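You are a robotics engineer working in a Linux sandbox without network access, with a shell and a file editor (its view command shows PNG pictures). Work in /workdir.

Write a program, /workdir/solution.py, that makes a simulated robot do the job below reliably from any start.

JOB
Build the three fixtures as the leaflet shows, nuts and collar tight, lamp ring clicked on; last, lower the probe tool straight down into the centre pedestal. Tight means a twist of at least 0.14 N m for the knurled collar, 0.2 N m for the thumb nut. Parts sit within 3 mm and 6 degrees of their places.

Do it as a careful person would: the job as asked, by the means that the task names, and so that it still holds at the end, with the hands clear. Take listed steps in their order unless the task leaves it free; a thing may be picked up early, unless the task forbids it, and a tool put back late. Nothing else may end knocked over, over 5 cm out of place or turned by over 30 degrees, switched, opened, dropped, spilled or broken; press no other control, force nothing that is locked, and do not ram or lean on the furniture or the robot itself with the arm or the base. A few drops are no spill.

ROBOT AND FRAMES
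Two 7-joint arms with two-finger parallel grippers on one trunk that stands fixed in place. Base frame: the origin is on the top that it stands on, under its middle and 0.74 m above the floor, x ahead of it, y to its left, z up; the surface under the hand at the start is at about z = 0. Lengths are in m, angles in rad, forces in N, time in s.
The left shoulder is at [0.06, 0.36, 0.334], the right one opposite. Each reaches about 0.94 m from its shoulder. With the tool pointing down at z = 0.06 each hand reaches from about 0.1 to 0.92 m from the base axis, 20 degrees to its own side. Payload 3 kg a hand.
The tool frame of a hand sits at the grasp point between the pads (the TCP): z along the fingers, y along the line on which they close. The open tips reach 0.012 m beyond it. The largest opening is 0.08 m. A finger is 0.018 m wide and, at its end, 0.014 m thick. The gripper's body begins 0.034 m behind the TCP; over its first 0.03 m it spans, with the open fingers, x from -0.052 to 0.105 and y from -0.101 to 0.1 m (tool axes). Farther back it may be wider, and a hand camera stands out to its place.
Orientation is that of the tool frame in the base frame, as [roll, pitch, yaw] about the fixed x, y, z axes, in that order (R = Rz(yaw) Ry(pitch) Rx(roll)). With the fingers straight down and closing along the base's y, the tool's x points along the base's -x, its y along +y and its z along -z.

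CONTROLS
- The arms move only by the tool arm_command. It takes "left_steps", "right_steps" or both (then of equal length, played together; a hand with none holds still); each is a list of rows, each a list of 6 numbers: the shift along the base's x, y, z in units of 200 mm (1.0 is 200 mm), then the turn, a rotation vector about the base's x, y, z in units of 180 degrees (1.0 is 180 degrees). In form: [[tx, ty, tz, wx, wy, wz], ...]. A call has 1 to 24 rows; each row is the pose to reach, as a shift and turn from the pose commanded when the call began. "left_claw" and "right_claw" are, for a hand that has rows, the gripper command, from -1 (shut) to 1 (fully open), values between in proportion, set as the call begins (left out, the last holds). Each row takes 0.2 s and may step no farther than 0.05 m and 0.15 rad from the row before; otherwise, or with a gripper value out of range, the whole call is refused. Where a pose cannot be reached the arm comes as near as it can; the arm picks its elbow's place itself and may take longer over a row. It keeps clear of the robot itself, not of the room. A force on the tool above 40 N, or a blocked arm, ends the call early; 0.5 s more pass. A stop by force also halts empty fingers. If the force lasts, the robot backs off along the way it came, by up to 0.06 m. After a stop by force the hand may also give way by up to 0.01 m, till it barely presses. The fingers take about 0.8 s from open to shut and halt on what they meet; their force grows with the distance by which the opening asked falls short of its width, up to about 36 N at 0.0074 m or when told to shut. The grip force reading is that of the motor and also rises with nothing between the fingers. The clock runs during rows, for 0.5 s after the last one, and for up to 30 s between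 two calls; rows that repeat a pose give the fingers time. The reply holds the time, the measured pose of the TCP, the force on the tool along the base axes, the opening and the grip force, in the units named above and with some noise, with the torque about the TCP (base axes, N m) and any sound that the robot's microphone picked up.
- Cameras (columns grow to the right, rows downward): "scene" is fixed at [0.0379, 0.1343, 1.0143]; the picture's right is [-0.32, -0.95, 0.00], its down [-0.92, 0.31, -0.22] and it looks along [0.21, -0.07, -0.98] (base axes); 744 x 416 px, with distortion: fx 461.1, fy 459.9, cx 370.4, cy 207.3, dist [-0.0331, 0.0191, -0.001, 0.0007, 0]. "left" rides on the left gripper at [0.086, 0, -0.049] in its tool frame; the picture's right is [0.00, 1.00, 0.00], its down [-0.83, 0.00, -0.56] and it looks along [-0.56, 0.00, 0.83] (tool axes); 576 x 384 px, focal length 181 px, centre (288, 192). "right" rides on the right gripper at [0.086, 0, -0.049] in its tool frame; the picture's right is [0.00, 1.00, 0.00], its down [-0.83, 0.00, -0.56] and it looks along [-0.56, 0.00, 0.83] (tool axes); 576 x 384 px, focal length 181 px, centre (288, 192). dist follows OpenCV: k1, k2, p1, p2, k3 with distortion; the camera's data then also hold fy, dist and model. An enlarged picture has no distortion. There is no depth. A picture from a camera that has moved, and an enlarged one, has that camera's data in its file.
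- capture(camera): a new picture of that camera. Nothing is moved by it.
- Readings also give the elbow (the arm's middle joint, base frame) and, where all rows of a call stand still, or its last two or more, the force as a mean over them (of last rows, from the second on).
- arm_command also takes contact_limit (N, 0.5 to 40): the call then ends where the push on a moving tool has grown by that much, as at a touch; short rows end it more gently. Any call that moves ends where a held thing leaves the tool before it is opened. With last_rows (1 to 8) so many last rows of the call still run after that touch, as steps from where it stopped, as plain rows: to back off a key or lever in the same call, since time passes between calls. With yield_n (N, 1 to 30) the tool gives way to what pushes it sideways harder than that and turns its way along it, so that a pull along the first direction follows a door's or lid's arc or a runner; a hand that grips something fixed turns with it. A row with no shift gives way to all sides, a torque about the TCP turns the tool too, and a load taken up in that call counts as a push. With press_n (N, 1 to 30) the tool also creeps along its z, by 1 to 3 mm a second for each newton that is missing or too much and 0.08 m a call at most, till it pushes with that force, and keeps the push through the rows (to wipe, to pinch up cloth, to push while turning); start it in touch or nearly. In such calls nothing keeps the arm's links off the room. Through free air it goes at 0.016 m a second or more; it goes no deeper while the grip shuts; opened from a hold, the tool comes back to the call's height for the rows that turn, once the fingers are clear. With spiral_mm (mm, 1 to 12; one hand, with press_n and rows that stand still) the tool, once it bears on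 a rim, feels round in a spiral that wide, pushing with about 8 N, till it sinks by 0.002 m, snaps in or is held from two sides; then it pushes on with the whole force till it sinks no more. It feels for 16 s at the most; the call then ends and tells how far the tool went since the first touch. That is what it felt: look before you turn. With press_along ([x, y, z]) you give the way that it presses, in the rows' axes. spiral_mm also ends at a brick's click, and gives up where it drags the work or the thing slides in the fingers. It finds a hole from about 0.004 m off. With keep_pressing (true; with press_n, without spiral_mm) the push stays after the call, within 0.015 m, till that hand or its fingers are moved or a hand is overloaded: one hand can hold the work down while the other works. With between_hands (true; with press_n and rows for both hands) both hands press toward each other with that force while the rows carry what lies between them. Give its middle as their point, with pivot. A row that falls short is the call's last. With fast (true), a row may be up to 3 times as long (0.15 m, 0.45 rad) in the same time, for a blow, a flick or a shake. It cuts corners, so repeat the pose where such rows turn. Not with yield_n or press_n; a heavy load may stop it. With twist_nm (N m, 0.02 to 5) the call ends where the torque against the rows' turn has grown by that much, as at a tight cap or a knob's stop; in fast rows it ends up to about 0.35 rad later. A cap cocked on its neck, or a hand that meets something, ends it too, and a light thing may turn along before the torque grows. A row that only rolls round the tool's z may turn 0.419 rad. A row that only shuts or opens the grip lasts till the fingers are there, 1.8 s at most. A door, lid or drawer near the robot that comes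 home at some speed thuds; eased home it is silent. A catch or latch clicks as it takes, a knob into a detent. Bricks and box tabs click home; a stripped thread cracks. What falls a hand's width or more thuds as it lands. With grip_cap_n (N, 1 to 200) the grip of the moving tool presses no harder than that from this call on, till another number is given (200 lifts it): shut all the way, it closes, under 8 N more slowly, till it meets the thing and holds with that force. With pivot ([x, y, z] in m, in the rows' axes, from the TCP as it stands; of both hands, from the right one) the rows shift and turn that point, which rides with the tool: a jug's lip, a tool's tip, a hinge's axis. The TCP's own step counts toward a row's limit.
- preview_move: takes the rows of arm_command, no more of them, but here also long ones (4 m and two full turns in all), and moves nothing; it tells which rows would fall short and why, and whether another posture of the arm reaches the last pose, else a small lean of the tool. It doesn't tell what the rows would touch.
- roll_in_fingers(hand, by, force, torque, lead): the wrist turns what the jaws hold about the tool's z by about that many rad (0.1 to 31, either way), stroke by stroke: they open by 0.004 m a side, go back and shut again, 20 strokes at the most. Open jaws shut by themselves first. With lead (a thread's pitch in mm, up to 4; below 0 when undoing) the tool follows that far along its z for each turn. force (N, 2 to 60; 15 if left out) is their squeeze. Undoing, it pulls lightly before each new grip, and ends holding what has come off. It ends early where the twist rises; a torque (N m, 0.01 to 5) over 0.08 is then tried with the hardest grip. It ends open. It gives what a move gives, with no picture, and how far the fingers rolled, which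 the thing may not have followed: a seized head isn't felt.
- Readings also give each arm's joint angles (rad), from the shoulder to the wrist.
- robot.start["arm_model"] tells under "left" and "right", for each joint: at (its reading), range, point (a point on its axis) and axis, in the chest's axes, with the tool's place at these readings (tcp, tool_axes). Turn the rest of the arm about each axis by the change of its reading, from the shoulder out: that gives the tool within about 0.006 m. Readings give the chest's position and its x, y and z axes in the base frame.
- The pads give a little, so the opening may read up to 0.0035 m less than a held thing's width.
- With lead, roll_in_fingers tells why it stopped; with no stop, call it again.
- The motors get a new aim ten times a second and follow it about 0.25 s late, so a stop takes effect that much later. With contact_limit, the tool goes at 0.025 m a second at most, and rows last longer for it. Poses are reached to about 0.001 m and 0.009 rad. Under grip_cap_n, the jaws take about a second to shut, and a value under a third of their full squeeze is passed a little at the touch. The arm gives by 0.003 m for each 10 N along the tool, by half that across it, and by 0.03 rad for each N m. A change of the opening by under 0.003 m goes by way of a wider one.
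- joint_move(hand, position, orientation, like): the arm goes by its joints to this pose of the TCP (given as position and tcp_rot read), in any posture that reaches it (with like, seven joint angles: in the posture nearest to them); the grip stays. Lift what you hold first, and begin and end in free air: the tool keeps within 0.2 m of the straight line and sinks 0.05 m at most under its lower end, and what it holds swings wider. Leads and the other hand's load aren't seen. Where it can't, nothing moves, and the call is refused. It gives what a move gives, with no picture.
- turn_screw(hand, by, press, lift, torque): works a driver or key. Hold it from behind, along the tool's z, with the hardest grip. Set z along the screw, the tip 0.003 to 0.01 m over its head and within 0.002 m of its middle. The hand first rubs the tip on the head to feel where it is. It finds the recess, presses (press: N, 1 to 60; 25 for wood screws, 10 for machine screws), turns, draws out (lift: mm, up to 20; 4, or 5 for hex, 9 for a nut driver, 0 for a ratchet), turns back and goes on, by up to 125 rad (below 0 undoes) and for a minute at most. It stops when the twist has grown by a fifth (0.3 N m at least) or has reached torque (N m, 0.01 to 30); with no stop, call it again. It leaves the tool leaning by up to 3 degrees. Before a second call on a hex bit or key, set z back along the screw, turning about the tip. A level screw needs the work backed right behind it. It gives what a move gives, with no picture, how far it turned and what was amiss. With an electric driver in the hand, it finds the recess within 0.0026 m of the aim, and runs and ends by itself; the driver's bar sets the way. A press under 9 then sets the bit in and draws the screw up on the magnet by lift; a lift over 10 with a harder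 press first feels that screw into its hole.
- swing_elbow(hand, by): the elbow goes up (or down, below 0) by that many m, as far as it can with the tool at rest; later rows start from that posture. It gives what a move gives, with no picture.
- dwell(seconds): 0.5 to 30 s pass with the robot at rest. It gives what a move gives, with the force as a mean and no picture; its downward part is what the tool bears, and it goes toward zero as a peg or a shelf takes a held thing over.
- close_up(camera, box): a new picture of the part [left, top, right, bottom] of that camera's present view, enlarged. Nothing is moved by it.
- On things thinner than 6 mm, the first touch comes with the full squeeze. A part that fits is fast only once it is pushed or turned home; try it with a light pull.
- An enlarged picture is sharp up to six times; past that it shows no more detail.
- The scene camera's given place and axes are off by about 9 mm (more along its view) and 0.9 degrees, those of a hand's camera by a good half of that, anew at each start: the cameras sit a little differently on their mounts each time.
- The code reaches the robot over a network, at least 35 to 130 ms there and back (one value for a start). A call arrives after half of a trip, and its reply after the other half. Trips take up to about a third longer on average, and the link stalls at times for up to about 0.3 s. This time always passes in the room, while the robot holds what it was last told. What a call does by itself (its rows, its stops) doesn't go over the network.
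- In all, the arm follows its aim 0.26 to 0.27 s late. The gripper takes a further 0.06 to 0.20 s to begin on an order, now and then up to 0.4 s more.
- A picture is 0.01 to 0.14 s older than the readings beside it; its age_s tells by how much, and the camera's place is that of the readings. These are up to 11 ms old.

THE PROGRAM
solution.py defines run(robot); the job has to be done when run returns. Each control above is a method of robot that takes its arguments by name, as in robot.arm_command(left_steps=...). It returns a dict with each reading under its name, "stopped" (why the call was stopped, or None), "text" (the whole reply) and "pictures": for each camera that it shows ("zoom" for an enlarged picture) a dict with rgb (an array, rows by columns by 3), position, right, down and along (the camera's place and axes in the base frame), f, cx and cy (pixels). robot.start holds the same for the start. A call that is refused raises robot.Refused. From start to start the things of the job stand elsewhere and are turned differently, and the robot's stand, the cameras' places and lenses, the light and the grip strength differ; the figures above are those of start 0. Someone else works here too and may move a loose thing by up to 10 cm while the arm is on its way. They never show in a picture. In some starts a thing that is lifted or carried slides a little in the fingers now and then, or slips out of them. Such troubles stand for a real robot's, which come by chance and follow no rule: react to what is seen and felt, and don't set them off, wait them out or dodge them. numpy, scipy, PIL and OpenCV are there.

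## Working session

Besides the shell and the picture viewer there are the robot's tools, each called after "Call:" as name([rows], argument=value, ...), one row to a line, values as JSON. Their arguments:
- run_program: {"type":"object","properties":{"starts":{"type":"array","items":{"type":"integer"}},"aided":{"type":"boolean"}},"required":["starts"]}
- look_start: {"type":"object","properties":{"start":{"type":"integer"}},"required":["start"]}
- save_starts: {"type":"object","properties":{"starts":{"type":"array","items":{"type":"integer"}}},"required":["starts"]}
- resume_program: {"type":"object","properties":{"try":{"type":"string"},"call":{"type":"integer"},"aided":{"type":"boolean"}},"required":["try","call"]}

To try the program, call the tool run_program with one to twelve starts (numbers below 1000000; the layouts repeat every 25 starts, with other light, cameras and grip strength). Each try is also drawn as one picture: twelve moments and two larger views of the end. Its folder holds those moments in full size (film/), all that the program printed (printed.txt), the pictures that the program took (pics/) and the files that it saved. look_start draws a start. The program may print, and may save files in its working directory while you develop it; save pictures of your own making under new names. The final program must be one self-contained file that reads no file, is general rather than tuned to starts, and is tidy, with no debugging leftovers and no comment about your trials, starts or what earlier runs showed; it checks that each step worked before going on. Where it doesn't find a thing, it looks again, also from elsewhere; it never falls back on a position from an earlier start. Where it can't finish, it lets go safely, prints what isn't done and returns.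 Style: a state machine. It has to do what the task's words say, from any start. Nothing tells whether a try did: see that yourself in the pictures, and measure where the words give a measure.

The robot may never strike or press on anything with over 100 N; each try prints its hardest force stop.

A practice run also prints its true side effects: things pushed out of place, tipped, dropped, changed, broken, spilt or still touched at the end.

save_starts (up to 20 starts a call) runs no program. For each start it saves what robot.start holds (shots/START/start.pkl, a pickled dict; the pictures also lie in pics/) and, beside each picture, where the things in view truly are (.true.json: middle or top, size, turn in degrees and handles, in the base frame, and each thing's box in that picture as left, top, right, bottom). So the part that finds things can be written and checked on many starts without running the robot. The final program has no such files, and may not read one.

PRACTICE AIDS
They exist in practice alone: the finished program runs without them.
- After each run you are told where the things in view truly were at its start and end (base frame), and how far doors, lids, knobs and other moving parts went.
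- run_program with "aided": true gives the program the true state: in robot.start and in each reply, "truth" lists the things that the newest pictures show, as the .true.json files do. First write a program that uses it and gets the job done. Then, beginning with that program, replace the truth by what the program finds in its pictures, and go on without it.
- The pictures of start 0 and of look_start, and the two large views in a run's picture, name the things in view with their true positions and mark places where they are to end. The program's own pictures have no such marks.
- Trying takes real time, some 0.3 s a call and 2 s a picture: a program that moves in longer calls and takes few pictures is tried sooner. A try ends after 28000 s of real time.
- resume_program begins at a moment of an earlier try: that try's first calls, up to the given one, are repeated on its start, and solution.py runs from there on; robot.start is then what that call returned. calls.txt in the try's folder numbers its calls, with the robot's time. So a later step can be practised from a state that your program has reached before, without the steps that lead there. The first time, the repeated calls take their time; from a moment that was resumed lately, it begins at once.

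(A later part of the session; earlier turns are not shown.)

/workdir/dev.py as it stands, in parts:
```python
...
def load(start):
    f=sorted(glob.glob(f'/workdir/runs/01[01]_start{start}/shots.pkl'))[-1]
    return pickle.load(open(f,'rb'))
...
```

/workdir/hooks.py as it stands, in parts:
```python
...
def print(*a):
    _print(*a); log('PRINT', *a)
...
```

View /workdir/runs/055_start119/film.png

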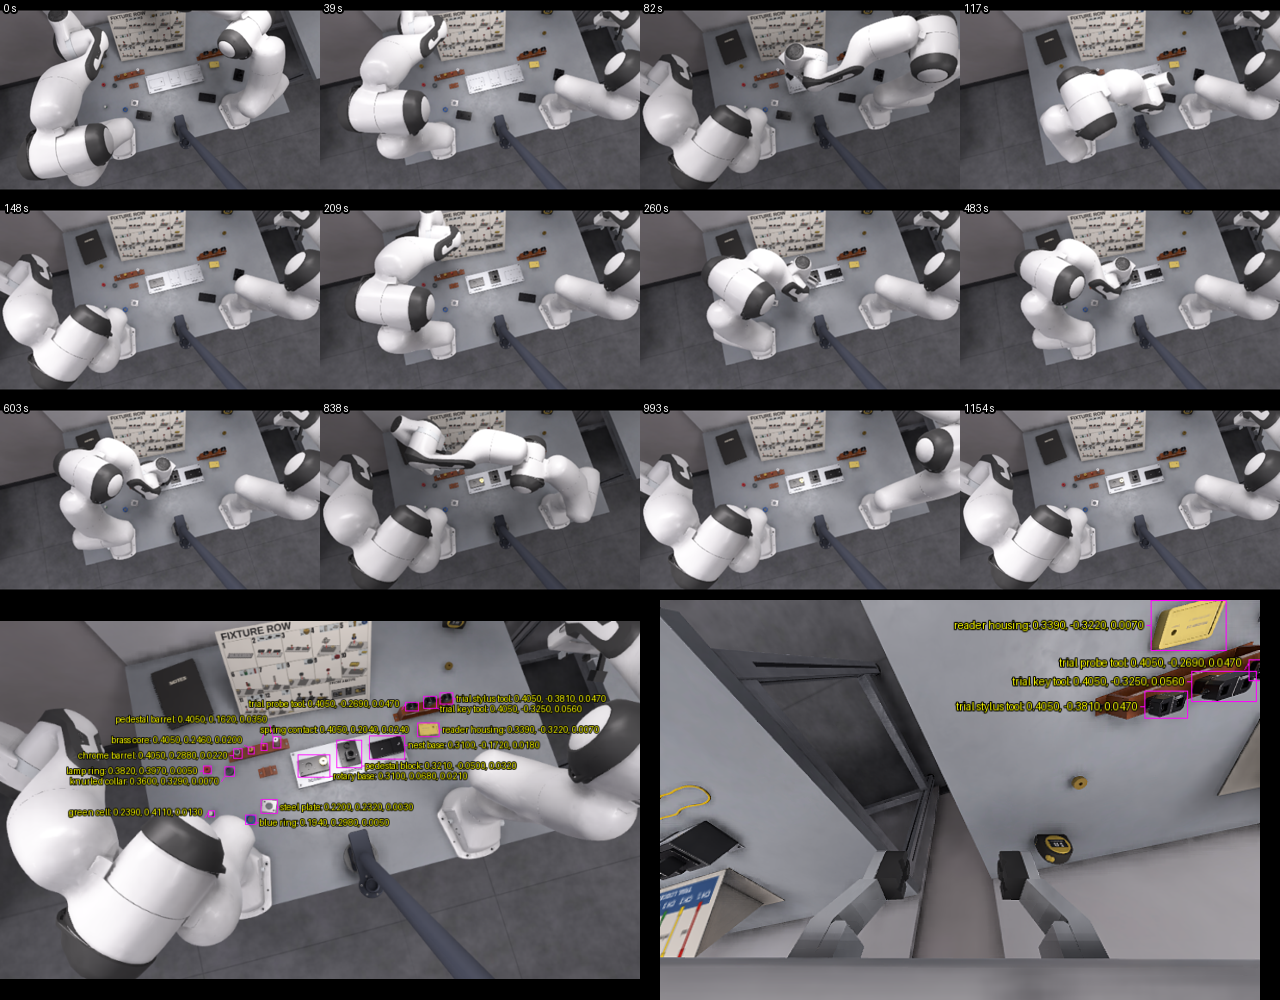

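```bash
cd /workdir && sed -n 330,402p src/g_job.py; cat src/f_plan.py
```

```text
        aloft = part.lowest(guess) > -MM and np.abs(lying.to_world(part.skin) - guess.to_world(part.skin)).max() > MM
        fit = self.recognise([pose for each in [guess] * bool(aloft) + [lying] for pose in lookalikes(part, each)], views, 6 * MM)
        views = [view.behind(self.scene.blockers(part, guess.p)) for view in views]
        for finder in (lambda: self.slanted(fit.pose, views), lambda: self.tumbled(guess, views) if fit.support < SURE else fit):
            free = finder()
            if merit(part, free, views) > merit(part, fit, views) + 0.08 and part.lowest(free.pose) > -2 * MM:
                fit = free
        return fit

    def tumbled(self, guess, views):
        middle = guess.to_world(self.part.middle)
        return find_tumbled(self.part, np.r_[middle[:2], max(middle[2], 16 * MM)], views)

    def feasible(self, plan):
        """Whether the arm has a way to the part and on to its goal."""
        arm, opening = plan.arm, plan.grip.width + CLEARANCE
        pick = self.scene[self.part] * plan.grip.pose
        if any(arm is other and np.linalg.norm(turn_of(pose.R.T @ pick.R)) < 4 * DEG and np.linalg.norm(pose.p - pick.p) < 8 * MM
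               for other, pose in self.unreachable):
            return False
        way = self.scene.route(arm, arm.aim, arm.upright, self.descent(plan), opening)
        return bool(way and (plan.purpose is Purpose.DRAG or self.scene.route(
            arm, pick, way.joints_at_end, self.delivery(plan, plan.grip.pose), opening, (self.part, plan.grip.pose.inv()))))

    def descent(self, plan):
        """The hand's last poses on its way to the part."""
        pick = self.scene[self.part] * plan.grip.pose
        return [pick * HOVER, pick] + [plan.goal * plan.grip.pose] * (plan.purpose is Purpose.DRAG)

    def delivery(self, plan, grip):
        """The hand's last poses on the part's way to its goal."""
        lift = {Purpose.SEAT: self.step.depth + 16 * MM, Purpose.FETCH: 14 * MM, Purpose.PASS: 0}[plan.purpose]
        return [(plan.goal * grip).shifted(UP * lift), plan.goal * grip]

    def seated(self, pose, above=0.0):
        """Whether a part at this pose is in its seat, or no more than so far above it. Tools may lean in their holes."""
        error = self.scene.seat(self.step).inv() * pose
        swing = abs(wrap(error.yaw, self.part.period)) if self.part.period else 0
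        play = 2 if self.part in TOOLS else 1
        return (np.linalg.norm(error.p[:2]) < 2.3 * MM * play and -2.3 * MM < error.p[2] < 2.3 * MM + above
                and swing < 4.5 * DEG and error.tilt < 4.5 * DEG * play)

    def plan(self):
        if self.fastened and self.seated(self.scene[self.part]):
            self.done += 1
            return State.NEXT_STEP
        self.rounds += 1
        self.chosen = next(filter(self.feasible, Planner(self.scene, self.step).plans()), None)
        if self.chosen and self.rounds <= ROUNDS:
            return State.APPROACH
        self.unreachable, self.failures = [], self.failures + 2
        return self.retry("there is no way to grip it", State.INSPECT)

    def approach(self):
        """Brings the hand over the part and takes a close look at it."""
        guess, grip = self.scene[self.part], self.chosen.grip
        stopped = self.make_way(self.arm) or self.travel(self.arm, *self.descent(self.chosen), opening=grip.width + CLEARANCE)
        if stopped:
            self.unreachable.append((self.arm, guess * grip.pose))
            return State.PLAN if stopped == NO_WAY else self.retry(f"the arm did not get there ({stopped})", State.PLAN)
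        fit = self.recognise(spins(self.part, guess), [self.sight(self.arm, (self.part, guess))], 6 * MM)
        if fit.support < (LIKELY - 0.08 if self.inspected else SURE):
            return State.INSPECT if fit.support > 0.3 or self.inspected else self.retry("it is not where it was", self.seek())
        self.scene[self.part] = fit.pose
        if np.linalg.norm(turn_of(fit.pose.R @ guess.R.T)) > 10 * DEG:
            return State.PLAN
        if self.chosen.purpose is Purpose.DRAG:
            return State.DRAG
        if self.scene.effort(self.arm, fit.pose, grip, self.scene.obstacles(self.part, near=fit.pose.p), MM) == np.inf:
            return State.PLAN
        return State.GRASP

    def drag(self):
# ---------------------------------------------------------------- the steps of the leaflet

CLEARANCE = 8 * MM


class Grip(namedtuple("Grip", "pose width")):
    """The hand's pose in a part's frame, and the width that the jaws meet there."""

    def fits(self, opening):
        return -4.5 * MM < opening - self.width < 1.5 * MM


def closing_ways(widths):
    """The hand's yaws at which the jaws fit round a part of these widths, each with the width that they meet."""
    ways = [(way * DEG, widths[way // 90 % len(widths)] * MM) for way in range(0, 360, 15 if len(widths) == 1 else 90)]
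    return [(way, width) for way, width in ways if width + CLEARANCE < FULL_OPENING]


def tip_drop(lean):
    """How far the lowest edge of a leaning finger is below the TCP."""
    cos, sin = np.cos(lean), abs(np.sin(lean))
    return max(TIP * cos + 6 * MM * sin, 9 * MM * (cos + sin))


# Where the jaws can meet a part (its own frame): the point between them, the line on which they close,
# the width there, and how far to the side of that point the pads may be.
Pinch = namedtuple("Pinch", "point across width aside")


class Step:
    """How one part goes onto its host. Places and widths are in mm.

    seat: where the part's foot ends, and entry: the height at which it first meets anything (host's frame).
    tips: where the fingertips hold the part (its own frame); along: how far to either side of that they may be.
    widths: how wide it is there, across v and across u; a round part has one.
    waist: the height at which the other hand holds it to pass it over, and its widths there if they differ.
    brim: the places (u, v) at which that hand can also hold its foot, from above and below.
    thread: how far a screwed part is screwed down, and twist: the torque that it is to hold.
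    click: the push that snaps a part on.
    """

    def __init__(self, part, host, seat, entry, tips, widths, waist, along=0, brim=(), thread=0, twist=0.0, click=0.0):
        self.part, self.host, self.thread, self.twist, self.click = part, host, thread * MM, twist, click
        self.seat, self.depth = Pose(np.array(seat) * MM), (entry - seat[2]) * MM
        sideways = sorted({0, -along, along})
        self.holds = [((tips + turn(UP * way)[:, 0] * aside) * MM, way, width) for aside in sideways for way, width in closing_ways(widths)]
        self.waist = [Pinch((UP * waist[0] + turn(UP * way)[:, 0] * aside) * MM, turn(UP * way)[:, 1], width, 0)
                      for aside in sideways for way, width in closing_ways(waist[1:] or widths)]
        self.waist += [Pinch(np.r_[place, waist[0]] * MM, UP * way, 2 * waist[0] * MM, 0) for place in brim for way in (1, -1)]
        rise = min(max(prism.high for prism in bodies(part.shape) if prism.low < tips[2] * MM) - (tips[2] + 2.5) * MM, 7 * MM)
        self.neck = [Pinch(place + UP * rise, turn(UP * way)[:, 1], width, 0) for place, way, width in self.holds]
        self.ends = [Pinch(part.middle, UP * way, part.height, aside * MM) for way in (1, -1) for aside in (0, -5, 5)
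                     if part.size < 15 * MM]

    def grips(self, lean=0.0):
        """Hand poses in the part's frame that hold it from its top."""
        return [Grip(hand_pose(tips + UP * tip_drop(lean), way, lean), width) for tips, way, width in self.holds]

    def grips_from_above(self, pose, pinches, lean):
        """Hand poses in the part's frame that make these pinches on it as it lies at this pose.

        A flat part that leans on something can also be taken by its edges with the jaws level.
        """
        part, grips = self.part, []
        floor, flat = part.lowest(pose) + 1.2 * MM, part.period and part.height < part.size
        for pinch in pinches:
            across, point = pose.R @ pinch.across, pose.to_world(pinch.point)
            slant = abs(across[2])
            if slant > (0.6 if part.period or abs(pose.R[2, 2]) > 0.5 or pinch.across[2] else 0.14):
                continue
            for line in [across] + [unit(across * [1, 1, 0])] * bool(flat and 0.1 < slant < 0.45):
                along, needed = unit(np.cross(line, UP)), (slant - abs(line[2])) * pinch.width / 2
                depth = min(needed + 7 * MM, point[2] - floor - abs(line[2]) * (pinch.width / 2 + 18 * MM))
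                if depth > needed:
                    hand = Pose(point, np.c_[along, line, np.cross(along, line)]) * hand_pose((pinch.aside, 0, tip_drop(lean) - depth), 0, lean)
                    grips.append(Grip(pose.inv() * hand, pinch.width))
        return grips


STEPS = [
    Step(ROTARY, BASE_PLATE, (-118.2, 0, 12), 37, (0, 0, 2.5), (52, 92), (6,), along=28),
    Step(PEDESTAL, BASE_PLATE, (0, 11, 12), 22, (0, -11, 18), (27.2, 27.2), (2.5, 79.8, 60.8), brim=product((-25, 25), (-31, 0, 31))),
    Step(NEST, BASE_PLATE, (122, 0, 11.7), 38, (0, 0, 2.5), (51.8, 103.6), (6,), along=34),
    Step(NUTS[0], BASE_PLATE, (-86.2, 0, 24), 37, (0, 0, 8), (24.4,), (12,), thread=6, twist=0.2),
    Step(NUTS[1], BASE_PLATE, (158.7, 0, 24.4), 38, (0, 0, 10.5), (24.4,), (12,), thread=6, twist=0.2),
    Step(CHROME, ROTARY, (-14, 0, 4.2), 12, (0, 0, 20), (19.8,), (6,)),
    Step(STEEL, ROTARY, (-14, 0, 12), 40, (0, 0, 1.2), (37.8, 43.6), (2.5,), along=13),
    Step(CORE, CHROME, (0, 0, 13), 36, (0, 0, 24.5), (17.6,), (6, 13.6)),
    Step(BLUE_RING, CHROME, (0, 0, 12.9), 44, (0, 0, 2.2), (29.8,), (4.5,)),
    Step(CONTACT, PEDESTAL, (0, -11, 10), 39.7, (0, 0, 31), (10.6,), (10,)),
    Step(CELL, PEDESTAL, (0, 25.3, 6.3), 15, (0, 0, 15.5), (14.1,), (0,)),
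    Step(BARREL, PEDESTAL, (0, -11, 19.7), 50.5, (0, 0, 44), (17,), (22,)),
    Step(COLLAR, BARREL, (0, 0, 14.3), 62, (0, 0, 6), (27.2,), (6.5,), thread=4, twist=0.14),
    Step(LAMP_RING, BARREL, (0, 0, 55), 62, (0, 0, 2.2), (22.6,), (5,), thread=2, click=20),
    Step(HOUSING, NEST, (-16, 0, 8.6), 12.6, (0, 0, 5.5), (39.8, 61.6), (7,), along=12),
    Step(KEY, CORE, (0, 0, 10.4), 30.8, (0, 0, 47), (21.4, 99), (24, 16.7, 16.7)),
    Step(STYLUS, HOUSING, (16, 5, 1.8), 14.4, (0, 0, 55), (20.7, 99), (33.5, 14.2, 14.2)),
    Step(PROBE, LAMP_RING, (0, 0, -24.6), 10, (0, 0, 52), (19.8, 99), (31.5, 12.7, 12.7)),
]


# ---------------------------------------------------------------- planning

HOVER = Pose(UP * 45 * MM)
STAND_OFF = Pose(UP * 70 * MM)
MAST = [box(85, 35, 10, 0, 80), rod(35, 80, 400, *MAST_FOOT[:2] / MM)]
# Where the hands can meet, the lowest places first, and how far their wrists then lean away from the robot.
MEETINGS = [tuple(Pose((x, y, z), turn([0, pitch * DEG, 0])) for z in heights
                  for x, y, pitch in ((0.42, -0.04, 0), (0.4, 0, -20), (0.23, 0, 30), (0.35, 0, 10)))
            for heights in ((0.07, 0.1, 0.13), (0.16, 0.19), (0.24, 0.33))]
Purpose = Enum("Purpose", "SEAT FETCH PASS DRAG")
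Plan = namedtuple("Plan", "arm grip goal purpose sequel", defaults=[None])
LEANS = np.array([-25, -15, 0, 15, 25, 35, 40, 45, 50, 55]) * DEG
Route = namedtuple("Route", "up down bow joints_up joints_over joints_at_end")


def room(hand, opening, points):
    """The gap between the hand and the nearest of the points, or the table; 20 mm at the most."""
    shape, up, most = gripper(opening), hand.R[2], 0.02
    u, v, half_u, half_v, corner, middle, half_height = np.transpose([prism.measures for prism in shape])
    lows = hand.p[2] + up @ [u, v, middle] - np.abs(up) @ [half_u + corner, half_v + corner, half_height]
    local = hand.to_local(points[points[:, 2] > lows.min() - 0.2 * MM])
    x, y, z = np.abs(local[:, 0]), np.abs(local[:, 1]), local[:, 2]
    at_fingers = (x < 0.011 + most) & (y < opening / 2 + 0.026 + most) & (z > -TIP - most)
    at_body = (x < 0.125) & (y < 0.125) & (z > 0.034 - most)
    tips = hand.p[2] - tip_drop(np.arctan2(up[0], up[2])) - abs(up[1]) * (opening / 2 + FINGER)
    return min(distance(shape, local[at_fingers | at_body]).min(initial=most), lows[:-2].min(), most if tips > -3 * MM else tips)


def part_room(kind, pose, points):
    """The gap between a part and the nearest of the points; 30 mm at the most."""
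    return distance(kind.shape, pose.to_local(nearby(points, pose.to_world(kind.middle), kind.reach + 0.03))).min(initial=0.03)


def same_hold(kind, a, b):
    """Whether two grips differ only by a turn after which the part looks the same."""
    return np.allclose(a.pose.p, b.pose.p) and (not kind.period or abs(wrap(a.pose.yaw - b.pose.yaw, kind.period)) < DEG)


def hands_fit(giver, taker):
    """Whether one hand can close on a part that the other holds, and the other then let go."""
    for moving, still in ((taker, giver), (giver, taker)):
        points = still.pose.to_world(skin(gripper(still.width - MM)))
        for back, opening in ((0, 0), (0, CLEARANCE), (0.01, CLEARANCE), (0.025, CLEARANCE)):
            if distance(gripper(moving.width + opening), (moving.pose * Pose(UP * back)).to_local(points)).min() < 0.2 * MM:
                return False
    return True


class Scene:
    """Where the things were last seen, and the ways between them."""

    def __init__(self, arms):
        self.arms, self.things = arms, {}
        self.fittings = MAST + [prism for x, y, _ in (arm.base / MM for arm in arms) for prism in (
            rod(78, 0, 30, x, y), rod(88, 30, 98, x, y), rod(96, 98, 160, x, y), box(72, 100, 20, 0, 98, x - 87, y))]
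        self.columns = skin(self.fittings, 8 * MM)

    def __getitem__(self, kind):
        return self.things[kind].pose

    def __setitem__(self, kind, pose):
        self.things[kind] = Thing(kind, pose)

    @property
    def centre(self):
        """The point abreast of the robot that the things of the job lie evenly on either side of."""
        return np.array([0, self[BASE_PLATE].p[1] + 0.05 if BASE_PLATE in self.things else 0, 0])

    def on_table(self, point):
        return 0 < point[0] < 0.62 and abs(point[1] - self.centre[1]) < 0.62

    def others(self, *kinds):
        return [thing for kind, thing in self.things.items() if kind not in kinds]

    def obstacles(self, *kinds, near=None):
        """Points on the arms' bases and on all things but these."""
        points = np.vstack([self.columns] + [thing.points for thing in self.others(*kinds)])
        return points if near is None else nearby(points, near, 0.21)

    def blockers(self, kind, point):
        """The things that may hide a part of this one."""
        return [(thing.pose, thing.kind.shape) for thing in self.others(kind, LEAFLET)
                if np.linalg.norm(thing.pose.p - point) < thing.kind.size + kind.reach + 0.06]

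    def over_plate(self, point):
        return distance(BASE_PLATE.shape[:1], self[BASE_PLATE].to_local(point * [1, 1, 0] + UP * 6 * MM)) < 0

    def let_down(self, kind, pose):
< truncated lines 263-323 >
...], bows[k]):
                    best, least = Route(up, down, bows[k], first, *arrival), risks[k]
            if risks.min() >= least:
                break
        return best

    @staticmethod
    def effort(arm, pose, grip, points, leeway=0.0):
        """How awkward it is for the arm to take this grip on a part at this pose. leeway: by how much the limits are eased."""
        hand = pose * grip.pose
        slack = min(arm.slack(hand), arm.slack(hand * HOVER))
        if slack < -leeway or hand.tilt > 60 * DEG:
            return np.inf
        gap = np.inf
        for back in (0, 0.015, 0.04):
            gap = min(gap, room(hand * Pose(UP * back), grip.width + CLEARANCE, points))
            if gap < 2 * MM - leeway:
                return np.inf
        return ((max(14 * MM - gap, 0) / (4 * MM)) ** 2 + (max(30 * MM - slack, 0) / (12 * MM)) ** 2
                + (arm.roll(hand) / 1.5) ** 2 + (np.linalg.norm(hand.p - arm.base) / 0.4) ** 2 + np.linalg.norm(grip.pose.p[:2]) / 0.012)

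    def viewpoints(self, kind):
        """Arms and hand poses from which to look closely at a thing, the easiest and least obstructed first."""
        spot, rated = Pose(self[kind].to_world(kind.middle)), []
        points, blockers = self.obstacles(near=spot.p), self.blockers(kind, spot.p)
        marks = self.things[kind].points[::len(kind.skin) // 30]
        for arm, way, lean, back in product(self.arms, range(0, 360, 30), (0, 20, 40), (0.06, 0.1)):
            grip = Grip(hand_pose((0, 0, 0), way * DEG, lean * DEG) * Pose(UP * (back + kind.reach / 2)), 0.04)
            effort, eye = self.effort(arm, spot, grip, points), (spot * grip.pose * CAMERA).p
            if effort < np.inf:
                unseen = sum(hidden(marks, eye, pose, shape, 0).mean() for pose, shape in blockers)
                rated.append((effort + 10 * unseen + 100 * back, (arm, spot * grip.pose)))
        return easiest(rated)


class Planner:
    """The ways to get a step's part from where it lies toward its seat."""

    def __init__(self, scene, step):
        self.scene, self.step, self.kind = scene, step, step.part
        self.pose, self.seat = scene[step.part], scene.seat(step)
        self.places = {arm: self.rated(arm, self.seat, step.grips()) for arm in scene.arms}
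        self.meetings = {}

    def plans(self):
        yield from self.assemblies(self.pose)
        rest, picks = self.kind.at_rest(self.pose), easiest(self.picks(self.pose))
        stands = list(islice(self.free_spots(Pose()), 30)) if picks and self.kind not in TOOLS else []
        yield from self.fetches([(arm, grip) for arm, grip in picks if grip.pose.tilt < 60 * DEG], stands)
        if picks and rest.tilt > DEG:
            yield from self.passes(stands)
            yield from self.fetches(picks, list(islice(self.free_spots(rest), 20)))
        recessed = self.kind in (NEST, HOUSING) and self.pose.tilt < 5 * DEG
        for fingers in (self.presses, self.pushers) if recessed else (self.pushers, self.hooks, self.presses):
            yield from self.drags(fingers)

    def rated(self, arm, pose, grips):
        """Those of the grips that the arm can take on the part at this pose, each with its effort."""
        points = self.scene.obstacles(self.kind, near=pose.p)
        rated = [(self.scene.effort(arm, pose, grip, points), grip) for grip in grips]
        return [(effort, grip) for effort, grip in rated if effort < np.inf]

    def picks(self, pose, passable=False):
        """Rated pairs of an arm and a grip, upright or leaning, that take the part at this pose."""
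        step, kind = self.step, self.kind
        for lean in LEANS:
            if passable:
                grips = [grip for grip in step.grips_from_above(pose, step.waist, lean) if grip.pose.tilt > 85 * DEG]
            else:
                grips = step.grips_from_above(pose, step.waist + step.neck + step.ends, lean) if pose.tilt > 5 * DEG else []
                grips += step.grips(lean)
            for arm in self.scene.arms:
                for effort, grip in self.rated(arm, pose, grips):
                    if room(grip.pose.shifted(UP), grip.width + CLEARANCE, kind.skin + UP) > MM:
                        yield effort + ((pose * grip.pose).tilt / (20 * DEG)) ** 2, (arm, grip)

    def seating(self, arm, grip, yaw):
        """The effort and the plan by which the arm seats the part that it holds, its hand turning from this yaw; or None."""
        ends = [(effort + 0.2 * abs(wrap((self.seat * end.pose).yaw - yaw)), end.pose)
                for effort, end in self.places[arm] if same_hold(self.kind, end, grip)]
        effort, end = min(ends, key=lambda rated: rated[0], default=(0, None))
        return end and (effort, Plan(arm, grip, self.seat * end * grip.pose.inv(), Purpose.SEAT))

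    def assemblies(self, pose):
        """Ways to take the part from this pose straight to its seat, the easiest first."""
        plans = []
        for arm in self.scene.arms:
            for effort, grip in self.rated(arm, pose, self.step.grips()) if self.places[arm] else ():
                seating = self.seating(arm, grip, (pose * grip.pose).yaw)
                plans += [(effort + seating[0], seating[1])] if seating else []
        return easiest(plans)

    def free_spots(self, rest):
        """Places on the table from which the part, lying in this way, can go on; the safest to get to first."""
        scene, kind, upright = self.scene, self.kind, rest.tilt < DEG
        spots = step_grid((0.15, 0.025), (0.475, 0.025), 0) + [0.29, 0, 0] + scene.centre
        spots = spots[cKDTree(scene.obstacles(kind)[:, :2]).query(spots[:, :2])[0] > min(kind.reach, 0.03) + 0.022]
        yaws = np.array([0, 2, -2, 4, 1, -1, 3, -3]) * np.pi / 4
        if upright:
            yaws = scene[BASE_PLATE].yaw + yaws[:4 if kind.period else 1]
        risks = [scene.hazard(kind, np.linspace(end.p * [1, 1, 0], spots, 15, axis=1)) for end in (self.pose, self.seat)]
        for spot in spots[np.argsort(1.5 * risks[0] + risks[1])]:
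            for goal in (Pose.level(spot, yaw) * rest for yaw in yaws):
                if (min(np.linalg.norm(spot - arm.base) for arm in scene.arms) > 0.335
                        and part_room(kind, goal, scene.obstacles(kind, near=spot)) > 18 * MM
                        and (self.assemblies(goal) if upright else any(
                            effort < 14 and any(self.hand_overs(arm, grip, MEETINGS)) for effort, (arm, grip) in self.picks(goal, True)))):
                    yield goal

    def set_down(self, arm, grip, spots):
        """A plan to put the held part on the first of the spots that suits the grip, or None."""
        for spot in spots:
            turns = [0.0]
            if not self.kind.period and spot.tilt < DEG:
                turns = self.pose.yaw - spot.yaw + arm.bearing(spot.p) - arm.bearing(self.pose.p) + np.array([0, 1, -1, 2]) * np.pi / 2
            for goal in (spot * Pose.level((0, 0, 0), yaw) for yaw in turns):
                if any(effort < 14 for effort, _ in self.rated(arm, goal.shifted(UP * 4 * MM), [grip])):
                    return Plan(arm, grip, goal, Purpose.FETCH)
        return None

    def fetches(self, picks, spots):
        """Ways to lift an awkward part to a free spot."""
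        return filter(None, (self.set_down(arm, grip, spots) for arm, grip in picks))

    def meeting(self, holds, places):
        """The part's pose at the first of the places where both arms reach their grips, or None. holds: (arm, grip) twice."""
        (giver, given), (taker, taken) = holds
        half = np.arccos(np.clip(given.pose.R[:, 2] @ taken.pose.R[:, 2], -1, 1)) / 2
        slant, wanted = turn([-taker.side * half, 0, 0]), turn([-giver.side * half, 0, 0])[:, 2]
        stances = [Pose((0, 0, 0), slant @ turn(UP * roll * DEG)) * taken.pose.inv() for roll in range(0, 360, 30)]
        stances = easiest((-wanted @ (pose * given.pose).R[:, 2], pose) for pose in stances if wanted @ (pose * given.pose).R[:, 2] > 0.9)
        clear = {arm: self.scene.clearance(grip.width + CLEARANCE, (self.kind, grip.pose.inv())) for arm, grip in holds}
        for pose in (place * stance for place in places for stance in stances):
            paths = {arm: [pose * grip.pose * STAND_OFF, pose * grip.pose] for arm, grip in holds}
            hands = [(arm, hand) for arm, path in paths.items() for hand in path[::-1]]
            if (all(arm.slack(hand) > 0 for arm, hand in hands) and all(clear[arm](hand) for arm, hand in hands)
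                    and all(arm.posture(path) for arm, path in paths.items())):
                return pose
        return None

    def hand_overs(self, giver, given, levels):
        """The other arm's grips on the top of the part that this arm holds, each with the part's pose as they meet."""
        taker = self.scene.arms[giver is self.scene.arms[0]]
        for level, taken in product(levels, self.step.grips()):
            if self.kind.period or not 0.14 < abs(taken.pose.R[:, 1] @ given.pose.R[:, 1]) < 0.99:
                relation = given.pose.inv() * taken.pose
                key = giver, level, taken.width, *np.round(np.r_[relation.p / (2 * MM), relation.R.flat / np.array(0.1)])
                if key not in self.meetings:
                    pose = hands_fit(given, taken) and self.meeting(((giver, given), (taker, taken)), level)
                    self.meetings[key] = pose and pose * given.pose
                if self.meetings[key] and (self.kind not in TOOLS or self.seating(taker, taken, 0)):
                    yield taker, taken, self.meetings[key] * given.pose.inv()

    def passes(self, stands):
        """Ways to pick up a toppled part and pass it to the other hand, which takes it by its top; the lowest first."""
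        for level, (giver, given) in product(MEETINGS, easiest(self.picks(self.pose, passable=True))):
            for taker, taken, meeting in self.hand_overs(giver, given, [level]):
                seating = self.kind is not CORE and self.seating(taker, taken, (meeting * taken.pose).yaw)
                sequel = seating[1] if seating else self.set_down(taker, taken, stands)
                if sequel:
                    yield Plan(giver, given, meeting, Purpose.PASS, sequel)

    def tips_at(self, spot, opening, aside):
        """Arms, poses and openings that take the fingertips' edge, so far to the side of the TCP, a little below this spot on the part."""
        for arm, roll, lean in product(self.scene.arms, np.arange(-180, 180, 30) * DEG, LEANS):
            hand = hand_pose(spot, arm.bearing(spot) + roll, lean) * Pose((-7.5 * MM * np.sign(lean), aside, 11 * MM))
            if arm.slack(hand) > 0 and room(hand.shifted(UP * 3 * MM), opening, self.scene.things[self.kind].points) > 0:
                yield arm, hand.shifted(-UP * 4 * MM), opening

    def presses(self, ahead):
        """Rated arms, poses and openings that set the edge of the shut fingertips on the part, to catch in its recesses."""
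        kind = self.kind
        column = UP * np.arange(kind.reach, -kind.reach, -0.5 * MM)[:, None] + self.pose.to_world(kind.middle)
        for behind in (0, 0.008, -0.008):
            depth = distance(kind.shape, self.pose.to_local(column - ahead * behind))
            for way in self.tips_at(column[np.argmax(depth < 0)] - ahead * behind, 0, 0) if depth.min() < -2 * MM else ():
                yield abs(behind) / 0.004, way

    def hooks(self, ahead):
        """Rated arms, poses and openings that dip the edge of one fingertip into a wide hole of the part."""
        holes = [np.r_[prism.centre, prism.high] for prism in self.kind.shape if prism.kind == "rim" and prism.corner > 10 * MM]
        for spot, side in product(holes if self.pose.tilt < 20 * DEG else (), (-1, 1)):
            ways = self.tips_at(self.pose.to_world(spot) + ahead * MM, FULL_OPENING, side * (FULL_OPENING + FINGER) / 2)
            yield from ((0, way) for way in ways if way[1].tilt > 20 * DEG)

    def pushers(self, ahead):
        """Rated arms, poses and openings that put the side of a finger right behind the part as it is to go ahead."""
        points, middle, side = self.scene.things[self.kind].points, self.pose.to_world(self.kind.middle), np.cross(UP, ahead)
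        in_line = points[np.abs((points - middle) @ side) < 8 * MM]
        back = (middle + ahead * (((in_line - middle) @ ahead).min() - 5 * MM)) * [1, 1, 0]
        faces = ((0, FINGER), (FULL_OPENING, -FULL_OPENING / 2), (FULL_OPENING, FULL_OPENING / 2 + FINGER))
        low, high = in_line[:, 2].min(), in_line[:, 2].max()
        rises = [rise * MM for rise in (2, 4, 8, 14) if rise * MM < high - low - 2.5 * MM]
        for arm, way, lean, (opening, face), rise in product(self.scene.arms, (side, -side), LEANS, faces, rises):
            tip = back - ahead * face + way * 2.5 * MM * np.sign(lean) + UP * (low + rise)
            hand = hand_pose(tip + UP * (tip_drop(lean) + 1.5 * MM), np.arctan2(way[1], way[0]), lean)
            if arm.slack(hand) > 0 and room(hand, opening, points) > MM:
                yield rise / 0.004, (arm, hand, opening)

    def drags(self, fingers):
        """Ways to slide a part that cannot be gripped to a place where it can, with the fingers set on in that manner."""
        scene, pose, kind = self.scene, self.pose, self.kind
        points, others = scene.obstacles(kind, near=pose.p), np.vstack([thing.points for thing in scene.others(kind)])
        tree = cKDTree(others[others[:, 2] > kind.lowest(pose) + 2 * MM])
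        outward = min(scene.arms, key=lambda arm: np.linalg.norm(pose.p - arm.base)).bearing(pose.p)

        def crowding(offset):
            return np.count_nonzero(tree.query(scene.things[kind].points + offset, distance_upper_bound=6 * MM)[0] < np.inf)

        @lru_cache(maxsize=None)
        def starts(way):
            return easiest((effort + abs(arm.roll(hand)) + hand.tilt + 12 * np.linalg.norm(hand.p - arm.base), (arm, hand, opening))
                           for effort, (arm, hand, opening) in fingers(turn(UP * way)[:, 0]) if room(hand, opening, points) > 2 * MM)

        for length, way in product((0.06, 0.08, 0.04, 0.1, 0.13, 0.16), outward + np.array(sorted(range(-180, 180, 15), key=abs)) * DEG):
            shift = turn(UP * way)[:, 0] * length
            lane, goal = np.linspace(0, 1, 9)[1:, None] * shift, pose.shifted(shift)
            if goal.p[0] < min(pose.p[0], 0.12) or not scene.on_table(goal.p) or crowding(shift) or max(map(crowding, lane)) > crowding(0):
                continue
            plans = (Plan(arm, Grip(pose.inv() * hand, opening - CLEARANCE), goal, Purpose.DRAG) for arm, hand, opening in starts(way)
                     if all(arm.slack(moved) > 0 and room(moved, opening, points) > 2 * MM for moved in map(hand.shifted, lane)))
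            plans = list(islice(plans, 3))
            if plans and any(effort < 14 for effort, _ in self.picks(scene.let_down(kind, goal))):
                yield from plans
```

```bash
cd /workdir && python3 - <<'E'
import cv2,numpy as np,glob,json,os
d='runs/055_start119/pics/'
fs=sorted(glob.glob(d+'*_zoom.png'))
out=[]
for f in fs:
    j=json.load(open(f[:-4]+'.json')); p=np.array(j['position']); 
    r=np.array(j['along'])+np.array(j['right'])*(288-j['cx'])/j['f']+np.array(j['down'])*(192-j['cy'])/j['f']
    q=p+r*(0.01-p[2])/r[2]
    n=int(os.path.basename(f)[:3])
    if n>150: out.append((n,f,q,p,j['f']))
print(len(out))
print('; '.join('%d (%.0f,%.0f) z%.0f'%(n,q[0]*1000,q[1]*1000,p[2]*1000) for n,f,q,p,F in out))
sel=[o for o in out if o[3][2]<0.28][-40:]
ims=[]
for n,f,q,p,F in sel:
    im=cv2.resize(cv2.imread(f),(240,160)); cv2.putText(im,'%d %.0f,%.0f'%(n,q[0]*1000,q[1]*1000),(2,14),0,0.5,(0,255,255),1); ims.append(im)
while len(ims)%8: ims.append(np.zeros_like(ims[0]))
cv2.imwrite('v/a.png',np.vstack([np.hstack(ims[i:i+8]) for i in range(0,len(ims),8)]))
E
sed -n 165,228p src/f_plan.py
```

```text
68
155 (328,-45) z137; 164 (149,-203) z108; 176 (308,-209) z120; 183 (309,-170) z119; 189 (506,387) z114; 200 (348,-1) z123; 311 (292,22) z138; 317 (322,17) z138; 397 (333,40) z140; 401 (502,381) z117; 405 (424,316) z301; 406 (425,456) z301; 407 (561,316) z301; 408 (561,455) z301; 411 (549,412) z125; 414 (549,412) z125; 420 (425,295) z298; 421 (425,430) z298; 422 (559,294) z298; 423 (560,429) z298; 431 (556,368) z125; 434 (555,369) z125; 437 (464,414) z300; 438 (463,552) z300; 439 (599,415) z300; 440 (600,551) z300; 443 (595,468) z126; 446 (594,468) z125; 451 (464,174) z300; 452 (463,312) z300; 453 (599,175) z300; 454 (600,311) z300; 457 (502,100) z133; 461 (492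,97) z155; 465 (286,414) z300; 466 (285,552) z300; 467 (422,415) z300; 468 (423,551) z300; 472 (286,174) z300; 473 (286,312) z300; 474 (424,174) z300; 475 (425,310) z300; 479 (75,435) z301; 480 (60,547) z301; 481 (198,410) z301; 482 (197,548) z301; 485 (64,452) z184; 491 (460,-78) z298; 492 (460,58) z298; 493 (596,-77) z298; 494 (596,58) z298; 503 (64,176) z300; 504 (79,287) z300; 505 (201,176) z300; 506 (200,314) z300; 509 (65,269) z184; 517 (284,-81) z300; 518 (284,56) z300; 519 (420,-81) z300; 520 (421,56) z300; 523 (321,38) z153; 531 (320,16) z153; 534 (319,31) z136; 541 (312,33) z134; 544 (310,33) z137; 552 (313,27) z137; 555 (315,35) z133; 562 (309,34) z133
    @property
    def centre(self):
        """The point abreast of the robot that the things of the job lie evenly on either side of."""
        return np.array([0, self[BASE_PLATE].p[1] + 0.05 if BASE_PLATE in self.things else 0, 0])

    def on_table(self, point):
        return 0 < point[0] < 0.62 and abs(point[1] - self.centre[1]) < 0.62

    def others(self, *kinds):
        return [thing for kind, thing in self.things.items() if kind not in kinds]

    def obstacles(self, *kinds, near=None):
        """Points on the arms' bases and on all things but these."""
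        points = np.vstack([self.columns] + [thing.points for thing in self.others(*kinds)])
        return points if near is None else nearby(points, near, 0.21)

    def blockers(self, kind, point):
        """The things that may hide a part of this one."""
        return [(thing.pose, thing.kind.shape) for thing in self.others(kind, LEAFLET)
                if np.linalg.norm(thing.pose.p - point) < thing.kind.size + kind.reach + 0.06]

    def over_plate(self, point):
        return distance(BASE_PLATE.shape[:1], self[BASE_PLATE].to_local(point * [1, 1, 0] + UP * 6 * MM)) < 0

    def let_down(self, kind, pose):
        """Where a thing at this pose comes to lie, on the table or on the base plate."""
        middle = pose.to_world(kind.middle)
        return kind.at_rest(pose).shifted(np.r_[middle[:2], BASE_PLATE.face * self.over_plate(middle)])

    def seat(self, step):
        return Pose.level((self[step.host] * step.seat).p, self[BASE_PLATE].yaw)

    def clearance(self, opening, load=None):
        """A test of whether a hand pose is well clear of all things. load: a kind and its pose in the hand."""
        points = self.obstacles(*load[:1] if load else ())

        def clear(hand):
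            close = nearby(points, hand.to_world(UP * 0.1), 0.24)
            if load and min(part_room(load[0], hand * load[1], close), load[0].lowest(hand * load[1])) < 12 * MM:
                return False
            return room(hand.shifted(-UP * 0.012), opening, close) > 3 * MM

        return clear

    def hazard(self, kind, ways):
        """How risky it is to carry a part along each of the ways (rows of points): by length, height and what is underneath."""
        things = [(self.columns, 2, 0.07), (self.things[LEAFLET].points, 8, 0.1)]
        things += [(thing.points, 1, 0.06) for thing in self.others(kind, BASE_PLATE, LEAFLET)]
        crowd = sum(weight * np.maximum(1 - cKDTree(points[:, :2]).query(ways[..., :2], distance_upper_bound=berth)[0] / berth, 0)
                    for points, weight, berth in things)
        rate = 0.5 + crowd + ways[..., 2] / 0.1 + 3 * (np.abs(ways[..., 1] - self.centre[1]) > 0.5)
        return (rate[:, 1:] * np.linalg.norm(np.diff(ways, axis=1), axis=-1)).sum(1)

    def route(self, arm, start, joints, path, opening, load=None, bows=(0,)):
        """The lowest and safest clear way from the start to the path: up, across by the joints, then down.

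        bows: by how much the way across may bend to the side.
        """
        side = np.cross(UP, path[0].p - start.p)
        bows = [unit(side + 1e-9) * bow for bow in bows if abs(bow) <= np.linalg.norm(side) / 2]
        clear, points = self.clearance(opening, load), self.obstacles(*load[:1] if load else ())
        best, least = None, np.inf

        def ascent(pose, height):
```

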